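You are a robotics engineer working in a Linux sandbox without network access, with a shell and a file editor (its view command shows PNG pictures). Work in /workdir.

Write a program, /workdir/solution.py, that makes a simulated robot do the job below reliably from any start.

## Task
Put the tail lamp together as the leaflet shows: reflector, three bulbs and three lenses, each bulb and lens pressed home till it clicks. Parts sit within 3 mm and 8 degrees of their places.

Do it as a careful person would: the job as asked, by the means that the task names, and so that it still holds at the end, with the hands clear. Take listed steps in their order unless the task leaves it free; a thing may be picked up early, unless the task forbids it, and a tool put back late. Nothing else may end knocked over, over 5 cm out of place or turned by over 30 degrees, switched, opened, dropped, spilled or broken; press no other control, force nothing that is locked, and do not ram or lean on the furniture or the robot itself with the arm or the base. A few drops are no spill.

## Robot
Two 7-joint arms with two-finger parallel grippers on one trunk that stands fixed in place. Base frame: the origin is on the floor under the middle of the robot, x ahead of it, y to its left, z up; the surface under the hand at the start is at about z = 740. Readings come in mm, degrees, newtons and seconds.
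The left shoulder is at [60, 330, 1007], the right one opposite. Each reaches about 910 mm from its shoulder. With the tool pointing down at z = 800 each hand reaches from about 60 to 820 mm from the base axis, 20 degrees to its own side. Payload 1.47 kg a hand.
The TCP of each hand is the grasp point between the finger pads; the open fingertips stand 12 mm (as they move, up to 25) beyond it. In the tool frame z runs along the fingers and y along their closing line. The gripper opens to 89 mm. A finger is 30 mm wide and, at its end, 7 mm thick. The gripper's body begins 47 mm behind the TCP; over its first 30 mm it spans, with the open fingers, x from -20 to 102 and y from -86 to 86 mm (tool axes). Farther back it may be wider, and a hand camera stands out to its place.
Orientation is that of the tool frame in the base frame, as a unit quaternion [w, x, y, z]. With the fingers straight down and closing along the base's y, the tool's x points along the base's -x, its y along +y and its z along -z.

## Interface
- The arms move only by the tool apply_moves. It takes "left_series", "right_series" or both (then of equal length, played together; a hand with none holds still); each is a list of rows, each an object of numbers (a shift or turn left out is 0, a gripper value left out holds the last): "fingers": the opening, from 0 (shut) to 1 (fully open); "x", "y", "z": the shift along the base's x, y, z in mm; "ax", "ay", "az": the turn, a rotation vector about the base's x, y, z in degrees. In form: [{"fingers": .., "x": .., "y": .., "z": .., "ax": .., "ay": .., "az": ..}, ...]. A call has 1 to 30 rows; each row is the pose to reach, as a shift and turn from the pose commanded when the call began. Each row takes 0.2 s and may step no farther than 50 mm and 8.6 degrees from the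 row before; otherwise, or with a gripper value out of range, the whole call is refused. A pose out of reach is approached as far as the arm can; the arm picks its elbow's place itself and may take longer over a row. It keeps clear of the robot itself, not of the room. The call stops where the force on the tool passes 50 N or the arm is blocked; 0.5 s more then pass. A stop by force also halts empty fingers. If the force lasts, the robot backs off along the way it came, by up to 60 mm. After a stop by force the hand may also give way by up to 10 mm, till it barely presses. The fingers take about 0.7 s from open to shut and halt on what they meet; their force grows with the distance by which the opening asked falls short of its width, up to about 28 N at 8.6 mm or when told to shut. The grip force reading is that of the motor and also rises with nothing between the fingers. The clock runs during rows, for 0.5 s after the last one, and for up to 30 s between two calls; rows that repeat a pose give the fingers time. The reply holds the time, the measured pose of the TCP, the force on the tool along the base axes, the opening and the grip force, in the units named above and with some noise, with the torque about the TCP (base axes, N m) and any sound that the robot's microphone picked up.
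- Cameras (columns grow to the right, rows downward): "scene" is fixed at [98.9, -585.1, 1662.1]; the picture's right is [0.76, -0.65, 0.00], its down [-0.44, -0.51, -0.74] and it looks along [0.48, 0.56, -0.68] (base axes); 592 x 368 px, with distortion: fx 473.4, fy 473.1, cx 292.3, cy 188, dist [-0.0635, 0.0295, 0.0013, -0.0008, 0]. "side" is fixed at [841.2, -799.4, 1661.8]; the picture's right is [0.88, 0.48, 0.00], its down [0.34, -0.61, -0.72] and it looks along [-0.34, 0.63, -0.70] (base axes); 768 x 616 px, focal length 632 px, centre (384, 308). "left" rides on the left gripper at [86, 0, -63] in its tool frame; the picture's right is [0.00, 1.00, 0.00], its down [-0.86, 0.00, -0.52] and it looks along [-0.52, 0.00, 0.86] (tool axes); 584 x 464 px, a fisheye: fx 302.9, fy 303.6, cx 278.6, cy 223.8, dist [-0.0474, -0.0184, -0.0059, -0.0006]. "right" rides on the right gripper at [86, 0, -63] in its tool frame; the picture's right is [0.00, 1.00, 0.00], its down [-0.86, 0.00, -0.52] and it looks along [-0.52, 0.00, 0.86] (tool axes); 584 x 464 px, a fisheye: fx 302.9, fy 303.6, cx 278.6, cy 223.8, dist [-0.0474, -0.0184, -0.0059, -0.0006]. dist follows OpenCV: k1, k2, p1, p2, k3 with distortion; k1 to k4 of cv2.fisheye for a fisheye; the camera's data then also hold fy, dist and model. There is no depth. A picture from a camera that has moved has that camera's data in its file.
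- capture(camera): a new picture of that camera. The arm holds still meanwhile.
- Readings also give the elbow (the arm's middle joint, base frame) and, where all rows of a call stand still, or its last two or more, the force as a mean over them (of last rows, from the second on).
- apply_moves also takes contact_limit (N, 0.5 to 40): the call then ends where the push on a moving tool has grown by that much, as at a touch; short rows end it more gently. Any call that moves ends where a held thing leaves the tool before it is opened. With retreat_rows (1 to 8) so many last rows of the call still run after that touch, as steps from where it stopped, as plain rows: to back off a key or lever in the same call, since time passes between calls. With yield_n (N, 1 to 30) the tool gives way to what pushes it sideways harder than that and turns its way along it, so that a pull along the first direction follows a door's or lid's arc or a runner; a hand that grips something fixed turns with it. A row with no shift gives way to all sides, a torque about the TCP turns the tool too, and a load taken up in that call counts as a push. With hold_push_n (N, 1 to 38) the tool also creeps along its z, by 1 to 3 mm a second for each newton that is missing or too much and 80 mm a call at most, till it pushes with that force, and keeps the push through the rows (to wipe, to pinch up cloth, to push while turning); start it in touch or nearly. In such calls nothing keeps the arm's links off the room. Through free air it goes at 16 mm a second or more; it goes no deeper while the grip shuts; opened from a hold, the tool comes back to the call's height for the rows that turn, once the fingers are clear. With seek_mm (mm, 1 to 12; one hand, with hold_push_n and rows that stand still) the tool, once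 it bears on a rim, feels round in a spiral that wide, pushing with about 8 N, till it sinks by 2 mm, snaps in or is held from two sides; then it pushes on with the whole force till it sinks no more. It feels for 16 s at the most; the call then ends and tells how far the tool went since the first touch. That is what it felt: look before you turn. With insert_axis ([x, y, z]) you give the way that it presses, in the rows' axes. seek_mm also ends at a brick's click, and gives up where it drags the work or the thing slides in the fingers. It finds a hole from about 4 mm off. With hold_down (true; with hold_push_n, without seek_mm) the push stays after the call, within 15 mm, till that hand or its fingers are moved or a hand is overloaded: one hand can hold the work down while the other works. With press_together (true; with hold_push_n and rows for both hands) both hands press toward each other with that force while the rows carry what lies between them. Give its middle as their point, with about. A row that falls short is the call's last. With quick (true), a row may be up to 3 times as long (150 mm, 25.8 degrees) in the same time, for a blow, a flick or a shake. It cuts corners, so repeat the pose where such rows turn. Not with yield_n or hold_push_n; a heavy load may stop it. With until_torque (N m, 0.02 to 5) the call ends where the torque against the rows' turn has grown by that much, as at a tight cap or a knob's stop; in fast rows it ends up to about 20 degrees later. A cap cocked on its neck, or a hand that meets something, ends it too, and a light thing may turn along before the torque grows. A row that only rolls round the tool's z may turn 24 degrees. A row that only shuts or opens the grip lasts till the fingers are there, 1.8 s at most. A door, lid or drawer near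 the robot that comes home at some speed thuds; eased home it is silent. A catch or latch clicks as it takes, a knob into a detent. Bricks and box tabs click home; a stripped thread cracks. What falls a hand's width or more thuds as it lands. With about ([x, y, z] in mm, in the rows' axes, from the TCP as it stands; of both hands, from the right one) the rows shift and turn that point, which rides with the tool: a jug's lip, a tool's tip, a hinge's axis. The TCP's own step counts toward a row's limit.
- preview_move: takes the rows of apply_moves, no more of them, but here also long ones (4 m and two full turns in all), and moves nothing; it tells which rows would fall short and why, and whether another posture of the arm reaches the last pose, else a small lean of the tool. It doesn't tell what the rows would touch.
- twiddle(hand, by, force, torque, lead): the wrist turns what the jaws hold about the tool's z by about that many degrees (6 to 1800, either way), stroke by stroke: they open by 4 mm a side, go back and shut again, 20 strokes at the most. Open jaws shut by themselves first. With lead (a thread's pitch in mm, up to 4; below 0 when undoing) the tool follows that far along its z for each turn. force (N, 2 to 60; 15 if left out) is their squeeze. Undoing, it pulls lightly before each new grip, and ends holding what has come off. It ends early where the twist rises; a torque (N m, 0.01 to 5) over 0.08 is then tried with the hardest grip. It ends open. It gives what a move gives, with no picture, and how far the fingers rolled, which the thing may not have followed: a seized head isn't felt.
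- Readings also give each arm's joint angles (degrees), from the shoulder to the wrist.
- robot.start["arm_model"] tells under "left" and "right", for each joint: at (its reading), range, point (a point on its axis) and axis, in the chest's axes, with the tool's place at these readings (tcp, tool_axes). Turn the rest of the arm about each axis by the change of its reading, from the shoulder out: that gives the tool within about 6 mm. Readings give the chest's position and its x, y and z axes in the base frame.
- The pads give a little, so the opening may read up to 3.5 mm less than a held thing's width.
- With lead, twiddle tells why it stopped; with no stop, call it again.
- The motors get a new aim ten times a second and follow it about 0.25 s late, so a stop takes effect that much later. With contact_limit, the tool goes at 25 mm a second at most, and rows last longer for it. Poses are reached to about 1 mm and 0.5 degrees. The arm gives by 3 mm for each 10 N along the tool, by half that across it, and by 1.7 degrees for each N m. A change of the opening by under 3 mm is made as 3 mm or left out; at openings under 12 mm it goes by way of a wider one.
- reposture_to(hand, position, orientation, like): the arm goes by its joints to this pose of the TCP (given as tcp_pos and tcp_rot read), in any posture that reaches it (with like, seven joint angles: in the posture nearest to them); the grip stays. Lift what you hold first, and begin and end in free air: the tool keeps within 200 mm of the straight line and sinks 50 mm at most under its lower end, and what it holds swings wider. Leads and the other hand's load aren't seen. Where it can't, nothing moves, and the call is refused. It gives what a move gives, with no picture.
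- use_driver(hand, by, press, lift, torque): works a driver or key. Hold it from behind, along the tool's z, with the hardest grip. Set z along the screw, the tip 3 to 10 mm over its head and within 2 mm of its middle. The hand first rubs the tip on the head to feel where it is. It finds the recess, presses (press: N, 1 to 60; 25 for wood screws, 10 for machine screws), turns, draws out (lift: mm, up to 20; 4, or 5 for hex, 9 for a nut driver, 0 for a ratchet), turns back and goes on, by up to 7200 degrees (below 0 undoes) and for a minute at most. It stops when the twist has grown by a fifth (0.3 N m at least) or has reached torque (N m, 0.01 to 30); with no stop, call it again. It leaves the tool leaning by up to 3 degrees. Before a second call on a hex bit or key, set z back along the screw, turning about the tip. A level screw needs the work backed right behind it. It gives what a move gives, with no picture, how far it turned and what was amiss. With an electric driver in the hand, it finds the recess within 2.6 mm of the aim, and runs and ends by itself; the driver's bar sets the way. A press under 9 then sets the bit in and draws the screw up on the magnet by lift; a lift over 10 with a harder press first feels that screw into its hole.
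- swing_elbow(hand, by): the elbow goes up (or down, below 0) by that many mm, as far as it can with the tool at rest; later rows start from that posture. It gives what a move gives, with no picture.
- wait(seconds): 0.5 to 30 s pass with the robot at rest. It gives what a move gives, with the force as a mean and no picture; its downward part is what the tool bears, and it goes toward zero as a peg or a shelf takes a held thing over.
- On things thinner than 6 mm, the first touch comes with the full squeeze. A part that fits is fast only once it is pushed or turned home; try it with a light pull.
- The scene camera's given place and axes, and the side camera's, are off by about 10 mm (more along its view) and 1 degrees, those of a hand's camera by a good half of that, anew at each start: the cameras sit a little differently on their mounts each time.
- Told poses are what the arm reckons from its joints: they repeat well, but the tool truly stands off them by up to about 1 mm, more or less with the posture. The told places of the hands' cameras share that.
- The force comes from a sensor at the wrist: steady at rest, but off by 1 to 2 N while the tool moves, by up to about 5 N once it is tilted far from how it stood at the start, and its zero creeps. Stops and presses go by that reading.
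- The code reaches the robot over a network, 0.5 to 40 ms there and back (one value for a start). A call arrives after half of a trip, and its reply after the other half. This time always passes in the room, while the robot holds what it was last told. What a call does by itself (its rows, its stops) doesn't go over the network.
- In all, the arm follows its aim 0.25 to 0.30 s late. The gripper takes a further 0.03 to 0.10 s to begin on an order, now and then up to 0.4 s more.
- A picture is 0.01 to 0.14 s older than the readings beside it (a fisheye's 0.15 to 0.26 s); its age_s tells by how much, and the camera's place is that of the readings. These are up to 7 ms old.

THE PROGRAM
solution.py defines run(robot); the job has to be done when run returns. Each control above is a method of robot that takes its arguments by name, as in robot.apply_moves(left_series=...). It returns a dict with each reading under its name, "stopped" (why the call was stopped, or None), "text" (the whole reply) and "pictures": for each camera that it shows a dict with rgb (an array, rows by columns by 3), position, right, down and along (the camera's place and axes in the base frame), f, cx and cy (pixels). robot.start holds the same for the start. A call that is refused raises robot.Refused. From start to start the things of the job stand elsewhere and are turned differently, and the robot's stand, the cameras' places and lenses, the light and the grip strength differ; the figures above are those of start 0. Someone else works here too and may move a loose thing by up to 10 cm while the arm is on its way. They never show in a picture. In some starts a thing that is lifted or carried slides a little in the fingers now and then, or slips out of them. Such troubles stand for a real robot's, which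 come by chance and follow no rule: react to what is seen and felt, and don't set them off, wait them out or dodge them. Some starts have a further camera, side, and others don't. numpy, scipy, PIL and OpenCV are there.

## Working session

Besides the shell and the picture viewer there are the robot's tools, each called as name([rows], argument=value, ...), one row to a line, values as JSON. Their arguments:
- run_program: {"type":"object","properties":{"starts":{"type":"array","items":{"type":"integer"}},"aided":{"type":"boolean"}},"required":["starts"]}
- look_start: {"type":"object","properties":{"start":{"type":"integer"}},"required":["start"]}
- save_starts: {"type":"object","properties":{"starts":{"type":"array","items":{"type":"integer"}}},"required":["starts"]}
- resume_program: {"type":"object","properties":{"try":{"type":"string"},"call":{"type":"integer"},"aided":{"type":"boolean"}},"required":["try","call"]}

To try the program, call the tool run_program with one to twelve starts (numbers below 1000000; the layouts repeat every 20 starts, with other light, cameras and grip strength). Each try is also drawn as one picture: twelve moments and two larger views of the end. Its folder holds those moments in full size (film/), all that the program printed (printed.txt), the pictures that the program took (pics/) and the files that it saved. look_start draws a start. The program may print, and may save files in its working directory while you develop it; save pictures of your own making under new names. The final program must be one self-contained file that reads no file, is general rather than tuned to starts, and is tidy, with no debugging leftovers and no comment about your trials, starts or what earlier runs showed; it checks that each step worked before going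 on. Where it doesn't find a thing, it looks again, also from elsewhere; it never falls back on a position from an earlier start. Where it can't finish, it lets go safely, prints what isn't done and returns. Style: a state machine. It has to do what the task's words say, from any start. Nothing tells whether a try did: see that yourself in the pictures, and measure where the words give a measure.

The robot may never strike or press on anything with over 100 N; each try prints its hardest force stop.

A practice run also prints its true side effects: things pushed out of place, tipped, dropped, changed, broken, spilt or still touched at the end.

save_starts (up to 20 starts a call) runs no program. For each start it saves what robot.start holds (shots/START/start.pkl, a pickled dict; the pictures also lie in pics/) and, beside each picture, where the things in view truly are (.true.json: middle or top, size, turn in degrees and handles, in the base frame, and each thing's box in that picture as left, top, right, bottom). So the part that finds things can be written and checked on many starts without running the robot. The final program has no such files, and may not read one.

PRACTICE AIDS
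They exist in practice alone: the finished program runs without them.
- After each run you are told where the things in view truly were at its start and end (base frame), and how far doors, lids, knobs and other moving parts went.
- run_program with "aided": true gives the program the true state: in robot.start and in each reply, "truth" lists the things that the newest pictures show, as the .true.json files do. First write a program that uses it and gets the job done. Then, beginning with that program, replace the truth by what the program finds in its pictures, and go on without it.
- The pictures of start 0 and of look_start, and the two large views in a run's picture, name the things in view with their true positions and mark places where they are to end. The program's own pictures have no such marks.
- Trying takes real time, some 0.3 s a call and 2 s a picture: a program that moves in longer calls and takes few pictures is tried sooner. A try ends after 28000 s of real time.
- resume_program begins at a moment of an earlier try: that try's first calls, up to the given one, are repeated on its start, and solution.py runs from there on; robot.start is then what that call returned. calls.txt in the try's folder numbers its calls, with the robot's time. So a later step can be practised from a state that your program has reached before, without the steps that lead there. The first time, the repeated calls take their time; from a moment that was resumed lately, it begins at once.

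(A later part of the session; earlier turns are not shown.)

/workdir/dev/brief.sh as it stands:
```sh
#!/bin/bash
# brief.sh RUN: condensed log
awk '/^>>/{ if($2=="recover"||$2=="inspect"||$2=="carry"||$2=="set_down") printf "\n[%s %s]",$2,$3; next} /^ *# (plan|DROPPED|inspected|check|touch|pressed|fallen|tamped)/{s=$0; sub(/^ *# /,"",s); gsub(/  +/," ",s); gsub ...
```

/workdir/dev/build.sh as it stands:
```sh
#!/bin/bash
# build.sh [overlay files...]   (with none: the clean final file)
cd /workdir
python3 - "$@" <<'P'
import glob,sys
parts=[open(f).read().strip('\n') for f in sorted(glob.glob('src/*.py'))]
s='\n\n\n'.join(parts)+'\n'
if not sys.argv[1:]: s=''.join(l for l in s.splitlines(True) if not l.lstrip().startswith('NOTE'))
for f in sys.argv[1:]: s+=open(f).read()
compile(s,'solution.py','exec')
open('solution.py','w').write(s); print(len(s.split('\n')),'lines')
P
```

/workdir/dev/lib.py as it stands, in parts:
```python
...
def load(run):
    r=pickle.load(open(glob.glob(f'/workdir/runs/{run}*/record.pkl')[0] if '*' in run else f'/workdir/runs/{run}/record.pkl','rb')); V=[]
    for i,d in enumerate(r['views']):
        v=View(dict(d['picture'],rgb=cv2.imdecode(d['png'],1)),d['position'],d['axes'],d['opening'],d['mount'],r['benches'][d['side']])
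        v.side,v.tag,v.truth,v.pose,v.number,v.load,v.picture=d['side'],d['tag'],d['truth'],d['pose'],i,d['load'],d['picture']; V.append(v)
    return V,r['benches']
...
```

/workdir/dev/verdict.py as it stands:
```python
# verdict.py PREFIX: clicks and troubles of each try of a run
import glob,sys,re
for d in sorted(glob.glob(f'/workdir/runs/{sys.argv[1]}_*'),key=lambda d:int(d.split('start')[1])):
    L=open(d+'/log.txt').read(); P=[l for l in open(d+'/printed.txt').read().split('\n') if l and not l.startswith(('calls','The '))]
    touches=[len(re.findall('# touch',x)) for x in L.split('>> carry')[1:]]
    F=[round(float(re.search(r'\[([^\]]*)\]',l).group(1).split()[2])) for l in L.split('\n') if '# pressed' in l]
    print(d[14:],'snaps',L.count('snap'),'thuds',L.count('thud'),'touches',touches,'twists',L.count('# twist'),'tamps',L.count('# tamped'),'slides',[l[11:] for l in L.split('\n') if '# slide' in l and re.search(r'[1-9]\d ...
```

run_program(starts=[112,113,114,115,116,117,118,119,120,121,122,123], aided=true)

```text
start 112: the program ran to its end; ended at 579 s after 428 calls; force stops 0; side effects: none; picture: runs/032_start112/film.png
truly, at the start (base frame, mm): reflector bowl middle [724.0, 262.0, 748.0], turned -11.0 degrees; stop lamp bulb middle [692.0, -170.0, 758.0], turned 32.0 degrees; tail lamp lens middle [580.0, 276.0, 765.0], turned -130.0 degrees; indicator bulb middle [594.0, -247.0, 755.0], turned -79.0 degrees; indicator bulb middle [618.0, 144.0, 755.0], turned 107.0 degrees; indicator lens middle [576.0, 56.0, 765.0], turned -101.0 degrees; indicator lens middle [763.0, -131.0, 765.0], turned 55.0 degrees
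truly, at the end (base frame, mm): reflector bowl middle [690.0, 49.0, 794.0], turned -11.0 degrees; tail lamp lens middle [690.0, 50.0, 805.0], turned -90.0 degrees; indicator bulb middle [690.0, -50.0, 803.0], turned -89.0 degrees; indicator bulb middle [690.0, 150.0, 803.0], turned 92.0 degrees; indicator lens middle [690.0, 150.0, 805.0], turned -101.0 degrees; indicator lens middle [690.0, -50.0, 805.0], turned 55.0 degrees; bright drive sprocket middle [720.0, -515.0, 757.0], turned -90.0 degrees; sprocket board middle [720.0, -515.0, 747.0], turned -90.0 degrees; bulb holder middle [585.0, -120.0, 748.0], turned -90.0 degrees; door middle [51.0, 572.0, 999.0], turned to 0.0 degrees (shut 0.0, open 100.0)
truly, parts that move: door turns from 0 (shut) to 100 (open) degrees: 0 at the start, 0 to 0 on the way, 0 at the end
The reflector lies on its seat.
The stop bulb has clicked home.
The indicator bulb has clicked home.
The indicator bulb has clicked home.
The tail lens has clicked home.
The indicator lens has clicked home.
The indicator lens has clicked home.
calls 428 views 65 real 747

start 113: the program ran to its end; ended at 442 s after 321 calls; force stops 0; side effects: none; picture: runs/032_start113/film.png
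truly, at the start (base frame, mm): reflector bowl middle [410.0, 648.0, 748.0], turned 112.0 degrees; stop lamp bulb middle [562.0, 527.0, 758.0], turned -38.0 degrees; tail lamp lens middle [374.0, 450.0, 765.0], turned 121.0 degrees; indicator bulb middle [450.0, 358.0, 755.0], turned -89.0 degrees; indicator bulb middle [656.0, 167.0, 755.0], turned -135.0 degrees; indicator lens middle [655.0, 459.0, 765.0], turned -42.0 degrees; indicator lens middle [751.0, 293.0, 765.0], turned 27.0 degrees; bulb holder middle [569.0, 258.0, 748.0], turned -45.0 degrees; lamp leaflet middle [734.0, 596.0, 873.0], turned -47.0 degrees
truly, at the end (base frame, mm): reflector bowl middle [523.0, 452.0, 794.0], turned 112.0 degrees; stop lamp bulb middle [523.0, 453.0, 806.0], turned -46.0 degrees; tail lamp lens middle [523.0, 453.0, 805.0], turned 135.0 degrees; indicator bulb middle [594.0, 382.0, 803.0], turned -44.0 degrees; indicator bulb middle [452.0, 523.0, 803.0], turned 136.0 degrees; indicator lens middle [594.0, 382.0, 805.0], turned -42.0 degrees; indicator lens middle [452.0, 523.0, 805.0], turned 27.0 degrees; bulb holder middle [569.0, 258.0, 748.0], turned -45.0 degrees; lamp leaflet middle [734.0, 596.0, 873.0], turned -47.0 degrees
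The reflector lies on its seat.
The stop bulb has clicked home.
The indicator bulb has clicked home.
The indicator bulb has clicked home.
The tail lens has clicked home.
The indicator lens has clicked home.
The indicator lens has clicked home.
calls 321 views 59 real 631

start 114: the program ran to its end; ended at 593 s after 412 calls; force stops 0; side effects: none; picture: runs/032_start114/film.png
truly, at the start (base frame, mm): reflector bowl middle [608.0, 41.0, 748.0], turned -115.0 degrees; stop lamp bulb middle [603.0, 272.0, 758.0], turned 70.0 degrees; tail lamp lens middle [585.0, 140.0, 765.0], turned 139.0 degrees; indicator bulb middle [700.0, -232.0, 755.0], turned -89.0 degrees; indicator bulb middle [665.0, -158.0, 755.0], turned 93.0 degrees; indicator lens middle [759.0, -154.0, 765.0], turned -112.0 degrees; indicator lens middle [780.0, 48.0, 765.0], turned 157.0 degrees; bulb holder middle [585.0, -120.0, 748.0], turned -90.0 degrees
truly, at the end (base frame, mm): reflector bowl middle [690.0, 50.0, 794.0], turned -11.0 degrees; stop lamp bulb middle [690.0, 50.0, 806.0], turned 89.0 degrees; tail lamp lens middle [690.0, 50.0, 805.0], turned 90.0 degrees; indicator bulb middle [690.0, -50.0, 803.0], turned -89.0 degrees; indicator bulb middle [690.0, 150.0, 803.0], turned 90.0 degrees; indicator lens middle [690.0, -50.0, 805.0], turned -109.0 degrees; indicator lens middle [690.0, 150.0, 805.0], turned 157.0 degrees; bright drive sprocket middle [720.0, -515.0, 757.0], turned -90.0 degrees; sprocket board middle [720.0, -515.0, 747.0], turned -90.0 degrees; bulb holder middle [585.0, -120.0, 748.0], turned -90.0 degrees; door middle [51.0, 572.0, 999.0], turned to 0.0 degrees (shut 0.0, open 100.0)
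truly, parts that move: door turns from 0 (shut) to 100 (open) degrees: 0 at the start, 0 to 0 on the way, 0 at the end
The reflector lies on its seat.
The stop bulb has clicked home.
approach: the indicator lens is no longer where it was
The indicator bulb has clicked home.
The indicator bulb has clicked home.
The tail lens has clicked home.
The indicator lens has clicked home.
The indicator lens has clicked home.
calls 412 views 79 real 777

start 115: the program ran to its end; ended at 517 s after 370 calls; force stops 0; side effects: none; picture: runs/032_start115/film.png
truly, at the start (base frame, mm): reflector bowl middle [576.0, 300.0, 748.0], turned -1.0 degrees; stop lamp bulb middle [766.0, -26.0, 758.0], turned -64.0 degrees; tail lamp lens middle [591.0, 90.0, 765.0], turned -84.0 degrees; indicator bulb middle [523.0, -290.0, 755.0], turned 162.0 degrees; indicator bulb middle [540.0, -36.0, 755.0], turned -100.0 degrees; indicator lens middle [744.0, -167.0, 765.0], turned 24.0 degrees; indicator lens middle [759.0, -261.0, 765.0], turned -40.0 degrees; bright drive sprocket middle [720.0, -565.0, 757.0], turned -90.0 degrees; sprocket board middle [720.0, -565.0, 747.0], turned -90.0 degrees; distance tube middle [660.0, -905.0, 762.0], turned -90.0 degrees
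truly, at the end (base frame, mm): reflector bowl middle [691.0, 0.0, 794.0], turned -31.0 degrees; stop lamp bulb middle [690.0, 0.0, 806.0], turned -91.0 degrees; tail lamp lens middle [690.0, 0.0, 805.0], turned -90.0 degrees; indicator bulb middle [690.0, -100.0, 803.0], turned 90.0 degrees; indicator bulb middle [690.0, 100.0, 803.0], turned -90.0 degrees; indicator lens middle [690.0, -100.0, 805.0], turned 24.0 degrees; indicator lens middle [690.0, 100.0, 805.0], turned -55.0 degrees; bulb holder middle [585.0, -170.0, 748.0], turned -90.0 degrees; bright drive sprocket middle [720.0, -565.0, 757.0], turned -90.0 degrees; sprocket board middle [720.0, -565.0, 747.0], turned -90.0 degrees; door middle [51.0, 522.0, 999.0], turned to 0.0 degrees (shut 0.0, open 100.0)
truly, parts that move: door turns from 0 (shut) to 100 (open) degrees: 0 at the start, 0 to 0 on the way, 0 at the end
The reflector lies on its seat.
The stop bulb has clicked home.
The indicator bulb has clicked home.
The indicator bulb has clicked home.
The tail lens has clicked home.
The indicator lens has clicked home.
The indicator lens has clicked home.
calls 370 views 70 real 749

start 116: the program ran to its end; ended at 505 s after 360 calls; force stops 0; side effects: none; picture: runs/032_start116/film.png
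truly, at the start (base frame, mm): reflector bowl middle [588.0, 250.0, 748.0], turned -56.0 degrees; stop lamp bulb middle [662.0, -117.0, 758.0], turned 7.0 degrees; tail lamp lens middle [692.0, 282.0, 765.0], turned 51.0 degrees; indicator bulb middle [587.0, 95.0, 755.0], turned -99.0 degrees; indicator bulb middle [711.0, -99.0, 755.0], turned -32.0 degrees; indicator lens middle [726.0, -156.0, 765.0], turned 71.0 degrees; indicator lens middle [762.0, 34.0, 765.0], turned 75.0 degrees; bulb holder middle [585.0, -120.0, 748.0], turned -90.0 degrees
truly, at the end (base frame, mm): reflector bowl middle [690.0, 50.0, 794.0], turned -71.0 degrees; stop lamp bulb middle [690.0, 50.0, 806.0], turned 89.0 degrees; tail lamp lens middle [690.0, 50.0, 805.0], turned 90.0 degrees; indicator bulb middle [690.0, 150.0, 803.0], turned -90.0 degrees; indicator bulb middle [690.0, -50.0, 803.0], turned -92.0 degrees; indicator lens middle [690.0, -50.0, 805.0], turned 71.0 degrees; indicator lens middle [690.0, 150.0, 805.0], turned 75.0 degrees; bright drive sprocket middle [720.0, -515.0, 757.0], turned -90.0 degrees; sprocket board middle [720.0, -515.0, 747.0], turned -90.0 degrees; bulb holder middle [585.0, -120.0, 748.0], turned -90.0 degrees; door middle [51.0, 572.0, 999.0], turned to 0.0 degrees (shut 0.0, open 100.0)
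truly, parts that move: door turns from 0 (shut) to 100 (open) degrees: 0 at the start, 0 to 0 on the way, 0 at the end
The reflector lies on its seat.
The stop bulb has clicked home.
The indicator bulb has clicked home.
The indicator bulb has clicked home.
The tail lens has clicked home.
The indicator lens has clicked home.
The indicator lens has clicked home.
calls 360 views 65 real 715

start 117: the program ran to its end; ended at 578 s after 396 calls; force stops 0; side effects: none; picture: runs/032_start117/film.png
truly, at the start (base frame, mm): reflector bowl middle [577.0, 335.0, 748.0], turned -59.0 degrees; stop lamp bulb middle [653.0, -240.0, 758.0], turned -125.0 degrees; tail lamp lens middle [590.0, 116.0, 765.0], turned 61.0 degrees; indicator bulb middle [546.0, 243.0, 755.0], turned -49.0 degrees; indicator bulb middle [553.0, 15.0, 755.0], turned -115.0 degrees; indicator lens middle [722.0, -157.0, 765.0], turned -104.0 degrees; indicator lens middle [780.0, 7.0, 765.0], turned 136.0 degrees
truly, at the end (base frame, mm): reflector bowl middle [689.0, 50.0, 794.0], turned -68.0 degrees; stop lamp bulb middle [690.0, 50.0, 806.0], turned -90.0 degrees; tail lamp lens middle [690.0, 50.0, 805.0], turned 90.0 degrees; indicator bulb middle [690.0, 150.0, 803.0], turned -92.0 degrees; indicator bulb middle [690.0, -50.0, 803.0], turned -87.0 degrees; indicator lens middle [690.0, -50.0, 805.0], turned -104.0 degrees; indicator lens middle [690.0, 150.0, 805.0], turned 135.0 degrees; bright drive sprocket middle [720.0, -515.0, 757.0], turned -90.0 degrees; sprocket board middle [720.0, -515.0, 747.0], turned -90.0 degrees; bulb holder middle [585.0, -120.0, 748.0], turned -90.0 degrees; door middle [51.0, 572.0, 999.0], turned to 0.0 degrees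 (shut 0.0, open 100.0)
truly, parts that move: door turns from 0 (shut) to 100 (open) degrees: 0 at the start, 0 to 0 on the way, 0 at the end
reach: the reflector is no longer where it was
The reflector lies on its seat.
The stop bulb has clicked home.
The indicator bulb has clicked home.
The indicator bulb has clicked home.
The tail lens has clicked home.
The indicator lens has clicked home.
The indicator lens has clicked home.
calls 396 views 76 real 806

start 118: the program ran to its end; ended at 574 s after 394 calls; force stops 0; side effects: none; picture: runs/032_start118/film.png
truly, at the start (base frame, mm): reflector bowl middle [735.0, 278.0, 748.0], turned 23.0 degrees; stop lamp bulb middle [798.0, -89.0, 758.0], turned -139.0 degrees; tail lamp lens middle [636.0, 268.0, 765.0], turned 27.0 degrees; indicator bulb middle [639.0, -235.0, 755.0], turned -124.0 degrees; indicator bulb middle [544.0, -236.0, 755.0], turned -111.0 degrees; indicator lens middle [734.0, -145.0, 765.0], turned -176.0 degrees; indicator lens middle [583.0, 67.0, 765.0], turned 76.0 degrees; bright drive sprocket middle [720.0, -515.0, 757.0], turned -90.0 degrees
truly, at the end (base frame, mm): reflector bowl middle [690.0, 50.0, 794.0], turned 23.0 degrees; stop lamp bulb middle [690.0, 50.0, 806.0], turned -92.0 degrees; tail lamp lens middle [690.0, 50.0, 805.0], turned 90.0 degrees; indicator bulb middle [690.0, -50.0, 803.0], turned -93.0 degrees; indicator bulb middle [690.0, 150.0, 803.0], turned -93.0 degrees; indicator lens middle [690.0, -50.0, 805.0], turned -176.0 degrees; indicator lens middle [690.0, 150.0, 805.0], turned 92.0 degrees; bright drive sprocket middle [720.0, -515.0, 757.0], turned -90.0 degrees; sprocket board middle [720.0, -515.0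, 747.0], turned -90.0 degrees; bulb holder middle [585.0, -120.0, 748.0], turned -90.0 degrees; door middle [51.0, 572.0, 999.0], turned to 0.0 degrees (shut 0.0, open 100.0)
truly, parts that move: door turns from 0 (shut) to 100 (open) degrees: 0 at the start, 0 to 0 on the way, 0 at the end
approach: the tail lens is no longer where it was
The reflector lies on its seat.
The stop bulb has clicked home.
The indicator bulb has clicked home.
The indicator bulb has clicked home.
The tail lens has clicked home.
The indicator lens has clicked home.
The indicator lens has clicked home.
calls 394 views 75 real 779

start 119: the program ran to its end; ended at 580 s after 415 calls; force stops 0; side effects: none; picture: runs/032_start119/film.png
truly, at the start (base frame, mm): reflector bowl middle [726.0, 327.0, 748.0], turned 33.0 degrees; stop lamp bulb middle [526.0, -104.0, 758.0], turned -20.0 degrees; tail lamp lens middle [591.0, 194.0, 765.0], turned -129.0 degrees; indicator bulb middle [798.0, 31.0, 755.0], turned -57.0 degrees; indicator bulb middle [568.0, -244.0, 755.0], turned 82.0 degrees; indicator lens middle [566.0, 66.0, 765.0], turned -54.0 degrees; indicator lens middle [716.0, -165.0, 765.0], turned -168.0 degrees; distance tube middle [660.0, -855.0, 762.0], turned -90.0 degrees; bulb holder middle [585.0, -120.0, 748.0], turned -90.0 degrees
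truly, at the end (base frame, mm): reflector bowl middle [690.0, 49.0, 794.0], turned 41.0 degrees; stop lamp bulb middle [690.0, 50.0, 806.0], turned -88.0 degrees; tail lamp lens middle [690.0, 50.0, 805.0], turned -90.0 degrees; indicator bulb middle [690.0, 150.0, 803.0], turned -90.0 degrees; indicator bulb middle [690.0, -50.0, 803.0], turned 89.0 degrees; indicator lens middle [690.0, 150.0, 805.0], turned -56.0 degrees; indicator lens middle [690.0, -50.0, 805.0], turned -173.0 degrees; bright drive sprocket middle [720.0, -515.0, 757.0], turned -90.0 degrees; sprocket board middle [720.0, -515.0, 747.0], turned -90.0 degrees; bulb holder middle [585.0, -120.0, 748.0], turned -90.0 degrees; door middle [51.0, 572.0, 999.0], turned to 0.0 degrees (shut 0.0, open 100.0)
truly, parts that move: door turns from 0 (shut) to 100 (open) degrees: 0 at the start, 0 to 0 on the way, 0 at the end
The reflector lies on its seat.
The stop bulb has clicked home.
The indicator bulb has clicked home.
The indicator bulb has clicked home.
The tail lens has clicked home.
The indicator lens has clicked home.
carry: the indicator lens slipped out of the fingers
The indicator lens has clicked home.
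calls 415 views 77 real 785

start 120: the program ran to its end; ended at 705 s after 503 calls; force stops 0; side effects: none; picture: runs/032_start120/film.png
truly, at the start (base frame, mm): reflector bowl middle [594.0, 38.0, 748.0], turned -175.0 degrees; stop lamp bulb middle [656.0, -214.0, 758.0], turned 91.0 degrees; tail lamp lens middle [686.0, 278.0, 765.0], turned 72.0 degrees; indicator bulb middle [548.0, 71.0, 755.0], turned 94.0 degrees; indicator bulb middle [701.0, -158.0, 755.0], turned 4.0 degrees; indicator lens middle [771.0, -104.0, 765.0], turned 17.0 degrees; indicator lens middle [780.0, -236.0, 765.0], turned 130.0 degrees; bulb holder middle [585.0, -120.0, 748.0], turned -90.0 degrees
truly, at the end (base frame, mm): reflector bowl middle [690.0, 49.0, 794.0], turned 126.0 degrees; stop lamp bulb middle [690.0, 50.0, 806.0], turned 89.0 degrees; tail lamp lens middle [690.0, 50.0, 805.0], turned 90.0 degrees; indicator bulb middle [690.0, 150.0, 803.0], turned 88.0 degrees; indicator bulb middle [690.0, -50.0, 803.0], turned 87.0 degrees; indicator lens middle [690.0, 150.0, 805.0], turned 2.0 degrees; indicator lens middle [690.0, -50.0, 805.0], turned 130.0 degrees; bright drive sprocket middle [720.0, -515.0, 757.0], turned -90.0 degrees; sprocket board middle [720.0, -515.0, 747.0], turned -90.0 degrees; bulb holder middle [585.0, -120.0, 748.0], turned -90.0 degrees; door middle [51.0, 572.0, 999.0], turned to 0.0 degrees (shut 0.0, open 100.0)
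truly, parts that move: door turns from 0 (shut) to 100 (open) degrees: 0 at the start, 0 to 0 on the way, 0 at the end
reach: the reflector is no longer where it was
seat: the reflector doesn't go in
The reflector lies on its seat.
The stop bulb has clicked home.
The indicator bulb has clicked home.
The indicator bulb has clicked home.
The tail lens has clicked home.
The indicator lens has clicked home.
The indicator lens has clicked home.
calls 503 views 80 real 908

start 121: the program ran to its end; ended at 496 s after 358 calls; force stops 0; side effects: none; picture: runs/032_start121/film.png
truly, at the start (base frame, mm): reflector bowl middle [587.0, 57.0, 748.0], turned -99.0 degrees; stop lamp bulb middle [675.0, -155.0, 758.0], turned 92.0 degrees; tail lamp lens middle [611.0, 248.0, 765.0], turned 153.0 degrees; indicator bulb middle [769.0, 42.0, 755.0], turned -30.0 degrees; indicator bulb middle [745.0, -148.0, 755.0], turned 140.0 degrees; indicator lens middle [686.0, -218.0, 765.0], turned -108.0 degrees; indicator lens middle [567.0, 141.0, 765.0], turned -65.0 degrees
truly, at the end (base frame, mm): reflector bowl middle [690.0, 50.0, 794.0], turned -99.0 degrees; stop lamp bulb middle [690.0, 50.0, 806.0], turned 90.0 degrees; tail lamp lens middle [690.0, 50.0, 805.0], turned 90.0 degrees; indicator bulb middle [690.0, 150.0, 803.0], turned -93.0 degrees; indicator bulb middle [690.0, -50.0, 803.0], turned 92.0 degrees; indicator lens middle [690.0, -50.0, 805.0], turned -18.0 degrees; indicator lens middle [690.0, 150.0, 805.0], turned -65.0 degrees; bright drive sprocket middle [720.0, -515.0, 757.0], turned -90.0 degrees; sprocket board middle [720.0, -515.0, 747.0], turned -90.0 degrees; bulb holder middle [585.0, -120.0, 748.0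], turned -90.0 degrees; door middle [51.0, 572.0, 999.0], turned to 0.0 degrees (shut 0.0, open 100.0)
truly, parts that move: door turns from 0 (shut) to 100 (open) degrees: 0 at the start, 0 to 0 on the way, 0 at the end
The reflector lies on its seat.
The stop bulb has clicked home.
The indicator bulb has clicked home.
The indicator bulb has clicked home.
The tail lens has clicked home.
The indicator lens has clicked home.
The indicator lens has clicked home.
calls 358 views 65 real 660

start 122: the program ran to its end; ended at 490 s after 359 calls; force stops 0; side effects: none; picture: runs/032_start122/film.png
truly, at the start (base frame, mm): reflector bowl middle [711.0, 257.0, 748.0], turned 87.0 degrees; stop lamp bulb middle [773.0, -60.0, 758.0], turned 178.0 degrees; tail lamp lens middle [636.0, 359.0, 765.0], turned -69.0 degrees; indicator bulb middle [640.0, -138.0, 755.0], turned -159.0 degrees; indicator bulb middle [538.0, -145.0, 755.0], turned -156.0 degrees; indicator lens middle [752.0, -177.0, 765.0], turned -48.0 degrees; indicator lens middle [568.0, 133.0, 765.0], turned -126.0 degrees; bright drive sprocket middle [720.0, -515.0, 757.0], turned -90.0 degrees
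truly, at the end (base frame, mm): reflector bowl middle [691.0, 49.0, 794.0], turned 87.0 degrees; stop lamp bulb middle [690.0, 50.0, 806.0], turned -90.0 degrees; tail lamp lens middle [690.0, 50.0, 805.0], turned -90.0 degrees; indicator bulb middle [690.0, -50.0, 803.0], turned -88.0 degrees; indicator bulb middle [690.0, 150.0, 803.0], turned -92.0 degrees; indicator lens middle [690.0, -50.0, 805.0], turned -48.0 degrees; indicator lens middle [690.0, 150.0, 805.0], turned -126.0 degrees; bright drive sprocket middle [720.0, -515.0, 757.0], turned -90.0 degrees; sprocket board middle [720.0, -515.0, 747.0], turned -90.0 degrees; bulb holder middle [585.0, -120.0, 748.0], turned -90.0 degrees; door middle [51.0, 572.0, 999.0], turned to 0.0 degrees (shut 0.0, open 100.0)
truly, parts that move: door turns from 0 (shut) to 100 (open) degrees: 0 at the start, 0 to 0 on the way, 0 at the end
The reflector lies on its seat.
The stop bulb has clicked home.
The indicator bulb has clicked home.
The indicator bulb has clicked home.
The tail lens has clicked home.
The indicator lens has clicked home.
The indicator lens has clicked home.
calls 359 views 65 real 683

start 123: the program ran to its end; ended at 523 s after 401 calls; force stops 0; side effects: none; picture: runs/032_start123/film.png
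truly, at the start (base frame, mm): reflector bowl middle [339.0, 554.0, 748.0], turned -17.0 degrees; stop lamp bulb middle [435.0, 427.0, 758.0], turned 50.0 degrees; tail lamp lens middle [248.0, 710.0, 765.0], turned -28.0 degrees; indicator bulb middle [662.0, 453.0, 755.0], turned 82.0 degrees; indicator bulb middle [406.0, 394.0, 755.0], turned 152.0 degrees; indicator lens middle [815.0, 434.0, 765.0], turned 133.0 degrees; indicator lens middle [671.0, 305.0, 765.0], turned -84.0 degrees; bulb holder middle [569.0, 258.0, 748.0], turned -45.0 degrees; lamp leaflet middle [654.0, 707.0, 873.0], turned -37.0 degrees
truly, at the end (base frame, mm): reflector bowl middle [523.0, 453.0, 794.0], turned -10.0 degrees; stop lamp bulb middle [523.0, 453.0, 806.0], turned 137.0 degrees; tail lamp lens middle [523.0, 453.0, 805.0], turned -45.0 degrees; indicator bulb middle [594.0, 382.0, 803.0], turned 133.0 degrees; indicator bulb middle [452.0, 523.0, 803.0], turned 137.0 degrees; indicator lens middle [452.0, 523.0, 805.0], turned 103.0 degrees; indicator lens middle [594.0, 382.0, 805.0], turned -84.0 degrees; lamp leaflet middle [654.0, 707.0, 873.0], turned -37.0 degrees; bulb holder middle [569.0, 258.0, 748.0], turned -45.0 degrees
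The reflector lies on its seat.
The stop bulb has clicked home.
The indicator bulb has clicked home.
The indicator bulb has clicked home.
The tail lens has clicked home.
The indicator lens has clicked home.
The indicator lens has clicked home.
calls 401 views 59 real 708
```

```bash
cd /workdir; python3 dev/verdict.py 032; grep -n -B14 -A6 ">> recover" runs/032_start119/log.txt | cut -c1-230; dev/brief.sh 032_start120 900 | head -12
```

```text
032_start112 snaps 6 thuds 0 touches [1, 1, 4, 1, 1, 1, 1] twists 49 tamps 0 slides [] []
032_start113 snaps 6 thuds 0 touches [1, 1, 1, 1, 1, 1, 1] twists 0 tamps 0 slides [] []
032_start114 snaps 6 thuds 0 touches [1, 1, 1, 1, 1, 1, 1] twists 0 tamps 0 slides [] ['approach: the indicator lens is no longer where it was']
032_start115 snaps 6 thuds 0 touches [1, 1, 1, 1, 1, 1, 1] twists 0 tamps 0 slides [] []
032_start116 snaps 6 thuds 0 touches [1, 1, 1, 1, 1, 1, 1] twists 0 tamps 0 slides [] []
032_start117 snaps 6 thuds 0 touches [1, 1, 1, 1, 1, 1, 1] twists 0 tamps 0 slides [] ['reach: the reflector is no longer where it was']
032_start118 snaps 6 thuds 0 touches [1, 1, 1, 1, 1, 1, 1] twists 0 tamps 0 slides [] ['approach: the tail lens is no longer where it was']
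032_start119 snaps 6 thuds 0 touches [1, 1, 1, 1, 1, 1, 0, 1] twists 8 tamps 0 slides [] ['carry: the indicator lens slipped out of the fingers']
032_start120 snaps 6 thuds 0 touches [10, 1, 1, 1, 1, 1, 1, 1, 1] twists 1 tamps 0 slides [] ['reach: the reflector is no longer where it was', "seat: the reflector doesn't go in"]
032_start121 snaps 6 thuds 0 touches [1, 1, 1, 1, 1, 1, 1] twists 0 tamps 0 slides [] []
032_start122 snaps 6 thuds 0 touches [1, 1, 1, 1, 1, 1, 1] twists 1 tamps 0 slides [] []
032_start123 snaps 6 thuds 0 touches [1, 4, 1, 1, 1, 1, 1] twists 49 tamps 0 slides [] []
487-340 463.4 open_to/reach r [ 715.8 -165.9  861.3] F [ 0.8 -0.3 -0.1] M [0.05 0.13 0.01] w 62.0 j [ 14  44  -1  71   5  62 -49] 
488-341 464.6 reach r [ 715.1 -165.7  821.4] F [ 0.9  0.3 -0.2] M [-0.04  0.15  0.  ] w 62.0 j [ 14  47  -1  73   5  57 -50] 
489-342 465.5 move/reach r [ 715.  -165.9  819. ] F [ 0.8  0.2 -0.3] M [-0.02  0.14  0.  ] w 62.0 j [ 14  47  -1  73   5  56 -50] 
490-343 466.5 view/sight/aim_grasp/reach r [ 715.  -165.9  819.1] F [ 0.7  0.3 -0.2] M [-0.04  0.12  0.  ] w 62.0 j [ 14  47  -1  73   5  56 -50] 
491-344 capture 61
492-   # sight indicator lens [-0.13 -0.04  0.  ] 0.0 0.55
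493-345 469.3 reach r [ 715.7 -165.5  781.6] F [ 1.   0.2 -0.3] M [-0.03  0.15  0.01] w 62.0 j [ 13  50   0  74   5  52 -50] 
494-346 470.3 view/sight/aim_grasp/reach r [ 715.7 -165.5  781.7] F [ 1.2  0.2 -0.2] M [-0.02  0.18  0.01] w 62.0 j [ 13  50   0  74   5  52 -50] 
495-347 capture 62
496-   # sight indicator lens [ 0.17 -0.12  0.  ] 0.0 0.63
497->> grip 347
498-348 471.8 open_to/grip r [ 715.7 -165.5  781.8] F [ 1.1  0.3 -0.1] M [-0.04  0.16  0.01] w 50.0 j [ 13  50   0  74   5  52 -50] 
499->> carry 348
500-349 473.7 travel/carry r [ 715.1 -165.5  900.3] F [ 0.4  0.4 -0.4] M [-0.06  0.08 -0.01] w 0.0 j [ 13  43   0  68   4  67 -48] ['stopped in row 7 (right hand): the held thing left the tool; the commanded pose is now the measur
501:>> recover 349
502-350 474.6 rise/recover r [ 714.9 -165.5  910.9] F [ 0.9 -0.4 -0.4] M [0.07 0.15 0.  ] w 0.0 j [ 13  42   0  67   4  68 -48] 
503-351 475.9 open_to/recover r [ 714.9 -165.5  910.8] F [ 0.9 -0.4 -0.3] M [0.08 0.14 0.  ] w 88.8 j [ 13  42   0  67   4  68 -48] 
504->> survey 351
505-352 478.5 go_to/swing_to/travel/park/use r [ 389.6 -411.4  949.8] F [ 0.9  0.  -0.1] M [0.01 0.15 0.  ] w 88.8 j [ -12  -25   -2  144   -1   61 -144] 
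506-353 484.7 go_to/swing_to/travel/look_round/survey l [677.  323.8 912.2] F [ 0.2 -0.1 -1.1] M [ 0.01  0.04 -0.01] w 88.8 j [ 2 31 -2 83  1 66 96] 
507-354 485.7 view/look_round/survey l [676.7 323.9 912.2] F [ 0.1 -0.1 -1.2] M [0.01 0.02 0.  ] w 88.8 j [ 2 31 -2 83  1 66 96] 
 | plan reflector left [594.64 38.36 769.74 105.01 -5.] [689.99 50.7 815.74 105.01 -5.] 56.0 26.08 True
[recover 69] | plan reflector left [583.19 112.31 769.74 262.51 5.] [690.14 50.71 815.74 262.51 5.] 56.0 26.08 True
[carry 112] | touch [-0.3, 0] 10.0 [-0.58 -0.12 10.] | touch [-1.5, 0] 9.9 [-1.28 -0.42 9.9] | touch [1, 0] 10.0 [1.32 0.24 10.] | touch [-0.3, 0] 9.9 [0.06 0.32 9.9] | touch [-0.3, 1.5] 9.7 [-0.34 1.32 9.7] | touch [-0.3, -1.5] 9.7 [-0.16 -0.47 9.7] | touch [-1.5, 0] 9.9 [-1.46 -0.67 9.9] | touch [1, 0] 9.9 [1.04 0.17 9.9] | touch [-2.8, 0] 9.8 [-2.62 0.18 9.8] | touch [2.3, 0] 9.9 [2.07 -0.2 9.9]
[recover 180]
[carry 181]
[set_down 184] | touch (0, 0) -0.0 [0.24 -0.45 -0.] | check [0.68 2.7 0.] 1.0 | plan reflector left [590.69 342.65 769.74 262.51 -5.] [689.74 50.19 815.74 202.51 -5.] 56.0 25.82 True
[carry 205] | touch [-0.3, 0] -0.1 [-0.45 -0.26 -0.1] | pressed reflector 0 [-0.5 -0.3 3.9] -0.1 [0.02 -0.61 -0.1] | check [0.13 -0.29 0.] 1.0
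[inspect 220] | inspected [656.22 -213.58 758.26] -267.99 1.01 | plan stop bulb right [655.49 -214.95 784.47 242.01 -15.] [689.32 49.1 831.47 240.03 -15.] 32.0 24.17 True
[carry 253] | touch [-0.3, 0] 1.2 [-0.05 0.24 1.2] | pressed stop bulb 1 [-1.1 -0.6 15.7] 0.83 [0.23 0.58 0.83] | check [-0.41 -0.21 0.] 0.75
[inspect 274] | inspected [547.55 72.19 755.62] -264.99 1.01 | plan indicator bulb left [547.55 72.19 776.91 192.51 0.] [690.08 150.34 823.91 187.51 -0.] 26.8 26.86 True
[carry 307] | touch [-0.3, 0] 6.6 [0.13 -0.18 6.6] | pressed indicator bulb 1 [-1.4 0. 13.7] -0.32 [0.17 -0.18 -0.32] | check [-0.13 0.19 0.] 0.94
[inspect 331] | inspected [701.72 -157.95 755.26] 9.01 5.01 | plan indicator bulb right [701.77 -157.45 777.76 264.01 5.] [689.66 -49.43 824.76 345.03 5.] 26.8 25.76 True
```

```bash
cd /workdir; for s in 112 123 119; do echo $s; grep -E "# (touch|twist|pressed|leaned|inspected|slide)" runs/032_start$s/log.txt | tr -s ' ' | sed 's/ # //; s/twist //' | tr '\n' ';' | cut -c1-1500; echo; done; python3 dev/swivel.py 032 | cut -c1-600;  python3 dev/yawstats.py 032
```

```text
112
touch [-0.3, 0] -0.1 [-0.01 -0.04 -0.1 ];pressed reflector 0 [-0.7 0.8 3.2] -0.1 [ 0.24 -0.21 -0.1 ];inspected [ 691.69 -169.9 758.44] 32.89 0.89;slide [ 0. -0. -0.];touch [-0.3, 0] 1.1 [-0.06 0.13 1.1 ];pressed stop bulb 1 [ 0.4 -0.7 16. ] 0.03 [ 0.56 -0.2 0.03];inspected [617.92 143.28 755.77] -255.11 -2.11;slide [ 0. -0. 0.];touch [-0.3, 0] 8.2 [ 0.45 -0.07 8.2 ];leaned 8.2;2 8.4;2 8.6;2 8.7;2 8.8;-2 8.7;-2 8.5;-2 8.3;-2 8.1;-2 7.8;-2 7.6;-2 7.3;-2 7.01;touch [-1.5, 0] 8.7 [-1.82 0.3 8.7 ];leaned 8.7;touch [1, 0] 8.0 [ 0.48 -0.3 8. ];leaned 8.0;2 8.2;2 8.4;2 8.8;2 8.9;-2 8.9;-2 8.81;-2 8.7;-2 8.8;-2 8.8;-2 8.8;-2 8.8;-2 8.8;touch [-0.3, 0] 8.9 [-0.34 -0.27 8.9 ];leaned 8.0;2 8.2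;2 8.4;2 8.6;2 8.8;2 8.9;2 8.8;2 8.8;2 8.8;2 8.8;2 8.5;-2 8.7;-2 8.7;-2 8.7;-2 8.7;-2 8.7;-2 8.7;-2 8.7;-2 8.7;-2 8.7;-2 8.7;-2 8.7;-2 7.5;-2 7.2;-2 6.8;-2 3.9;pressed indicator bulb 1 [-1. 0.2 14.8] -0.29 [ 0.61 0.14 -0.29];inspected [ 593.99 -246.35 755.44] -260.11 -1.11;slide [-0. -0. 0.];touch [-0.3, 0] 1.2 [ 0.18 -0.28 1.2 ];pressed indicator bulb 1 [-2.4 -0.4 16.2] -0.09 [ 0.33 -0.09 -0.09];slide [ 0. 0. -0.];touch [-0.3, 0] 1.4 [ 0.11 -0.16 1.4 ];pressed tail lens 1 [ 0.6 -0.3 19.8] -0.2 [ 0.41 0.17 -0.2 ];slide [0. 0. 0.];touch [-0.3, 0] 3.0 [0.16 0.11 3. ];leaned 1.3;pressed indicator lens 1 [-1.1 1. 17.9] -0.19 [ 0.77 0.03 -0.19];slide [ 0. 0. -0.];touch [-0.3, 0] 1.6 [ 0.01 -0.09 1.6 ];pressed indicator lens 1 [-1.4 -0.1 17.2] 0.21 [ 0.05 -0.1 0.21];

123
touch [-0.3, 0] 9.2 [-0.2 -0.69 9.2 ];leaned -0.3;pressed reflector 0 [-1.1 0.1 5.7] -0.3 [-0.06 -0.65 -0.3 ];inspected [434.81 426.37 757.75] 49.13 -0.87;slide [0. 0. 0.];touch [-0.3, 0] 8.4 [ 0.43 -0.21 8.4 ];leaned 8.4;2 8.4;2 8.4;2 8.4;2 8.4;-2 8.4;-2 8.4;-2 8.4;-2 8.4;-2 8.3;-2 8.3;-2 8.4;-2 8.3;touch [-1.5, 0] 8.4 [-1.06 -0.64 8.4 ];leaned 8.5;touch [1, 0] 8.5 [ 0.62 -0.13 8.5 ];leaned 8.4;touch [-0.3, 0] 8.5 [-0.85 0.05 8.5 ];leaned 8.3;2 8.5;2 8.4;2 8.3;2 8.4;2 8.3;2 8.3;2 8.4;2 8.4;2 8.4;2 8.4;-2 8.3;-2 8.3;-2 8.3;-2 8.4;-2 8.3;-2 8.3;-2 8.3;-2 8.3;-2 8.3;-2 8.3;-2 8.3;-2 8.3;-2 8.3;-2 8.3;-2 8.3;-2 8.3;-2 5.2;pressed stop bulb 1 [-1.1 -0.3 15.1] -0.7 [ 0.03 0.41 -0.7 ];inspected [661.96 452.51 754.75] 83.13 1.13;slide [ 0. -0. 0.];touch [-0.3, 0] 6.0 [-0.08 0. 6. ];leaned 6.0;2 2.1;pressed indicator bulb 1 [-1. -0.4 15.7] -1.09 [ 0.04 -0.37 -1.09];inspected [405.88 394.06 754.75] -211.87 -3.87;slide [0. 0. 0.];touch [-0.3, 0] 6.9 [-0.16 0.09 6.9 ];leaned 6.9;2 7.1;2 7.4;2 7.8;2 8.1;-2 7.9;-2 7.6;-2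 7.3;-2 6.7;-2 4.6;pressed indicator bulb 1 [-2.7 -0.8 13.9] -0.5 [ 0.27 -0.04 -0.5 ];slide [ 0. -0. -0.];touch [-0.3, 0] 1.4 [-0.23 0.19 1.4 ];pressed tail lens 1 [-2.1 0.3 22.8] -0.0 [-0.28 0.5 -0. ];slide [-0. -0. -0.];touch [-0.3, 0] 1.2 [ 0.3 -0.08 1.2 ];pressed indicator lens 1 [-2.5 0.3 20.2] 0.11 [0.44 0.34 0.11];slide [ 0. 0. -0.];touch [-0.3, 0] 4.51 [ 0.41 -0.54 4.51];leaned 0.9;pressed indicator lens 1 [-0.3 -2.1 20.7] -0.2 [ 1.49 -1.2 -0.2 ];

119
touch [-0.3, 0] -0.3 [ 0.04 -0.14 -0.3 ];pressed reflector 0 [-0.8 0.5 3.1] -0.3 [ 0.14 -0.24 -0.3 ];inspected [ 526.32 -103.98 758.4 ] -201.85 -1.85;slide [-0. 0. 0.];touch [-0.3, 0] 7.2 [ 0.39 -0.19 7.2 ];leaned 7.1;2 7.6;2 8.0;2 8.6;2 9.3;-2 9.2;-2 9.3;-2 9.2;-2 1.9;pressed stop bulb 1 [-0.2 0.4 15.1] 0.21 [ 0.41 -0.46 0.21];inspected [ 568.33 -244.08 755.4 ] 83.15 1.15;slide [0. 0. 0.];touch [-0.3, 0] 6.7 [0.44 0.48 6.7 ];leaned 1.0;pressed indicator bulb 1 [-2. -0.8 17.1] 0.11 [0.71 0.82 0.11];inspected [797.64 31.62 755.12] -237.85 -0.85;slide [-0. 0. -0.];touch [-0.3, 0] 1.49 [0.32 0.05 1.49];pressed indicator bulb 1 [ 1.2 -0.4 12. ] 0.14 [ 0.21 -0.03 0.14];slide [ 0. 0. -0.];touch [-0.3, 0] 1.1 [-0.26 0.14 1.1 ];pressed tail lens 1 [ 0.6 -0.3 22.7] -0.3 [ 0.1 0.12 -0.3 ];slide [-0. 0. 0.];touch [-0.3, 0] 1.6 [ 0.01 -0.02 1.6 ];pressed indicator lens 1 [-0.8 -0.1 18.4] 0.0 [0.16 0.18 0. ];slide [0. 0. 0.];touch [-0.3, 0] 1.5 [-0.07 -0.03 1.5 ];pressed indicator lens 1 [-0.3 -0.3 17.8] -0.1 [ 0.14 0.17 -0.1 ];

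stop bulb
1:15; 5:0; 8:-0; 29:0; -43:1; 51:1; 52:-0; 74:0; 83:-1; -84:-0; 89:-0; -89:0
[('stop bulb', 1, np.float64(14.8), 0.3, 0, '032_start123')]
indicator bulb
8:-0; -8:-3; 9:-0; 10:-0; -11:-0; 11:0; -14:-0; -22:-1; 26:-0; 30:-0; 37:1; -37:-0; 37:0; -41:0; -42:-0; -48:0; 58:0; 59:-1; -66:-0; -80:-0; 81:-1; 83:-1; -88:11; -89:0
[('indicator bulb', -88, np.float64(10.8), -0.4, 0, '032_start112')]
stop bulb 12 yaw [-2, -1, -1, -1, -1, -1, -1, 0, 0, 1, 3, 16] tilt [0, 0, 0, 0, 0, 0, 0, 0, 0, 0, 0, 1]
  offs [-0.1  -0.35 18.65] [0.45 0.75 0.5 ]
     ('stop bulb', '032_start123', 24, 'left', 16.0, 0, array([ 0.9, -0.6, 19.3]), np.float64(0.0), 19.7)
indicator bulb 24 yaw [-5, -4, -4, -3, -3, -3, -2, -2, -2, -1, -1, 0, 0, 0, 0, 1, 1, 1, 1, 2, 2, 3, 4, 13] tilt [0, 0, 0, 0, 1, 1, 1, 1, 1, 1, 1, 2]
  offs [-0.2 -0.4 15.4] [0.53 0.56 0.73]
     ('indicator bulb', '032_start112', 39, 'left', 13.0, 0, array([-0.4,  0.5, 15.3]), np.float64(-0.0), 14.8)
tail lens 12 yaw [0, 0, 0, 0, 0, 0, 0, 0, 0, 0, 0, 0] tilt [0, 0, 0, 0, 0, 0, 0, 0, 0, 0, 0, 0]
  offs [-0.35 -0.45 25.  ] [0.54 0.48 0.64]
indicator lens 24 yaw  tilt [0, 0, 0, 0, 0, 0, 0, 0, 0, 0, 1, 1]
  offs [ 0.2  -0.1  25.15] [0.64 0.65 0.73]
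     ('indicator lens', '032_start123', 57, 'left', -32.0, 0, array([-1.5,  1.7, 26.7]), np.float64(20.0), 49.3)
```

```bash
cd /workdir; cat dev/drop.py dev/drop.txt; grep "^349 " runs/032_start119/log.txt | cut -c150-700; cat > /tmp/t.py <<'P'
import pickle
V=pickle.load(open('/workdir/runs/032_start119/record.pkl','rb'))['views']
for i in (62,66,67,68,69,70,71):
    print(i,V[i]['tag'][:20],[(t['centre'],t['yaw'],t['tilt']) for t in V[i]['truth'] if 'indicator lens' in t['name']])
P
python3 /tmp/t.py; grep -l "slipped out" runs/*/printed.txt; grep -h "left the tool" runs/0{20,21,22,23,24,25,26}*/log.txt | cut -c1-260 | head
```

```text
# ======== practice: let go of parts on purpose to try the recovery ========
CONF = eval(open('/workdir/dev/drop.txt').read())
RNG = np.random.default_rng(CONF['seed'])
_carry = Assembly.carry
def carry(self):
    global RNG
    hand, t = self.hand, self.transfer
    done = self.__dict__.setdefault('dropped', [])
    if not done: RNG = np.random.default_rng([CONF['seed'], int(abs(t.part.foot[0] * 10))])
    key = (t.part.kind.name, len(self.steps))
    if t.part.kind.name in CONF['kinds'] and key not in done and t.step:
        done.append(key)
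        for _ in range(200):
            shift = RNG.uniform(20, 100) * level(RNG.uniform(0, 360))
            spot = t.part.foot + shift
            goal = t.pick + np.r_[shift + RNG.uniform(*CONF['height']) * UP, 0, RNG.choice([-1, 1]) * CONF['tilt']]
            b = to_bench(self.bench, spot)
            if (distance_to(self.obstacles()[1:], spot + 8 * UP) > t.part.kind.radius + np.hypot(*t.part.kind.half) + CONF['room'] and -130 < b[0] < 110 and abs(b[1]) < 320 and hand.ease(goal[None])[0] > 5
                    and distance_to(self.obstacles(), from_tool(goal, hand_shape(t.opening + 5))).min() > 5):
                hand.travel(hand.raised(goal, 40)[-1], self.obstacles()); hand.move(goal)
                load, hand.load = hand.load, None
                hand.open_to(t.opening + 5); hand.rise(60); hand.open_to(0); hand.load = load
                NOTE('DROPPED', t.part.kind.name, spot)
                break
    return _carry(self)
Assembly.carry = carry
STEPS = tuple(s for s in STEPS if s[0].name in CONF['steps'])
if len(STEPS) < 7:
    _init = Assembly.__init__
    ALL = ((REFLECTOR, 0), (STOP_BULB, 0), (INDICATOR_BULB, 100), (INDICATOR_BULB, -100), (TAIL_LENS, 0), (INDICATOR_LENS, 100), (INDICATOR_LENS, -100))
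    WANTED, STEPS = STEPS, ALL
    _choose = Assembly.choose
    def choose(self):
        self.steps.sort(key=lambda s: s not in WANTED)
        return _choose(self) if self.steps and self.steps[0] in WANTED else self.finish
    Assembly.choose = choose
dict(seed=2, kinds=['stop bulb','indicator bulb'], steps=['reflector','stop bulb','indicator bulb'], height=(8,20), tilt=12, room=10)
ght hand): the held thing left the tool; the commanded pose is now the measured one']
62 sight/aim_grasp/reac [([690.0, 150.0, 805.0], -56.0, 0), ([716.0, -165.0, 765.0], -168.0, 0)]
66 look_round/survey/ad [([690.0, 150.0, 805.0], -56.0, 0), ([716.0, -165.0, 765.0], -172.0, 0)]
67 look_round/survey/ad [([690.0, 150.0, 805.0], -56.0, 0), ([716.0, -165.0, 765.0], -172.0, 0)]
68 look_round/survey/ad [([690.0, 150.0, 805.0], -56.0, 0), ([716.0, -165.0, 765.0], -172.0, 0)]
69 look_round/survey/ad [([690.0, 150.0, 805.0], -56.0, 0), ([716.0, -165.0, 765.0], -172.0, 0)]
70 look_round/survey/ad [([690.0, 150.0, 805.0], -56.0, 0), ([716.0, -165.0, 765.0], -172.0, 0)]
71 look_round/survey/ad [([690.0, 150.0, 805.0], -56.0, 0), ([716.0, -165.0, 765.0], -172.0, 0)]
runs/020_start0/printed.txt
runs/020_start3/printed.txt
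runs/020_start5/printed.txt
runs/020_start9/printed.txt
runs/025_start6/printed.txt
runs/026_start40/printed.txt
runs/026_start41/printed.txt
runs/026_start42/printed.txt
runs/026_start43/printed.txt
runs/026_start44/printed.txt
runs/026_start45/printed.txt
runs/026_start46/printed.txt
runs/026_start49/printed.txt
runs/032_start119/printed.txt
518 759.9 sink/set_down l [598.7 219.3 770. ] F [-0.2 -0.3  0.6] M [-0.07  0.02 -0.04] w 0.0 j [ 33  40  -2 108 -70  63 143] ['stopped in row 5 (left hand): the held thing left the tool; the commanded pose is now the measured one']
199 350.2 go_to/swing_to/travel/carry/carry l [796.3 -38.8 900.7] F [-1.2  2.5 -0.4] M [-0.28 -0.17 -0.07] w 0.0 j [ 27  55  -1  63  15  24 -20] ['heard: thud', 'stopped (left hand): the held thing left the tool; the commanded pose is now the measured one']
773 1299.9 go_to/swing_to/travel/carry/carry l [766.6 263.5 848.4] F [ 0.2 -1.2 -0.6] M [ 0.1  -0.01 -0.02] w 0.0 j [ 4 48  2 69 -4 53 12] ['heard: thud', 'stopped (left hand): the held thing left the tool; the commanded pose is now the measured one']
```

```bash
cd /workdir; echo "dict(seed=3, kinds=['reflector','tail lens','indicator lens'], steps=['reflector','tail lens','indicator lens'], height=(50,110), tilt=4, room=15)" > dev/drop.txt; grep -q "def to_bench" dev/drop.py || sed -i 's/^CONF = /def to_bench(bench, points): return (points - bench[:3]) @ frame(bench[3])\nCONF = /' dev/drop.py; dev/build.sh dev/overlay.py dev/drop.py
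```

```text
1824 lines
```

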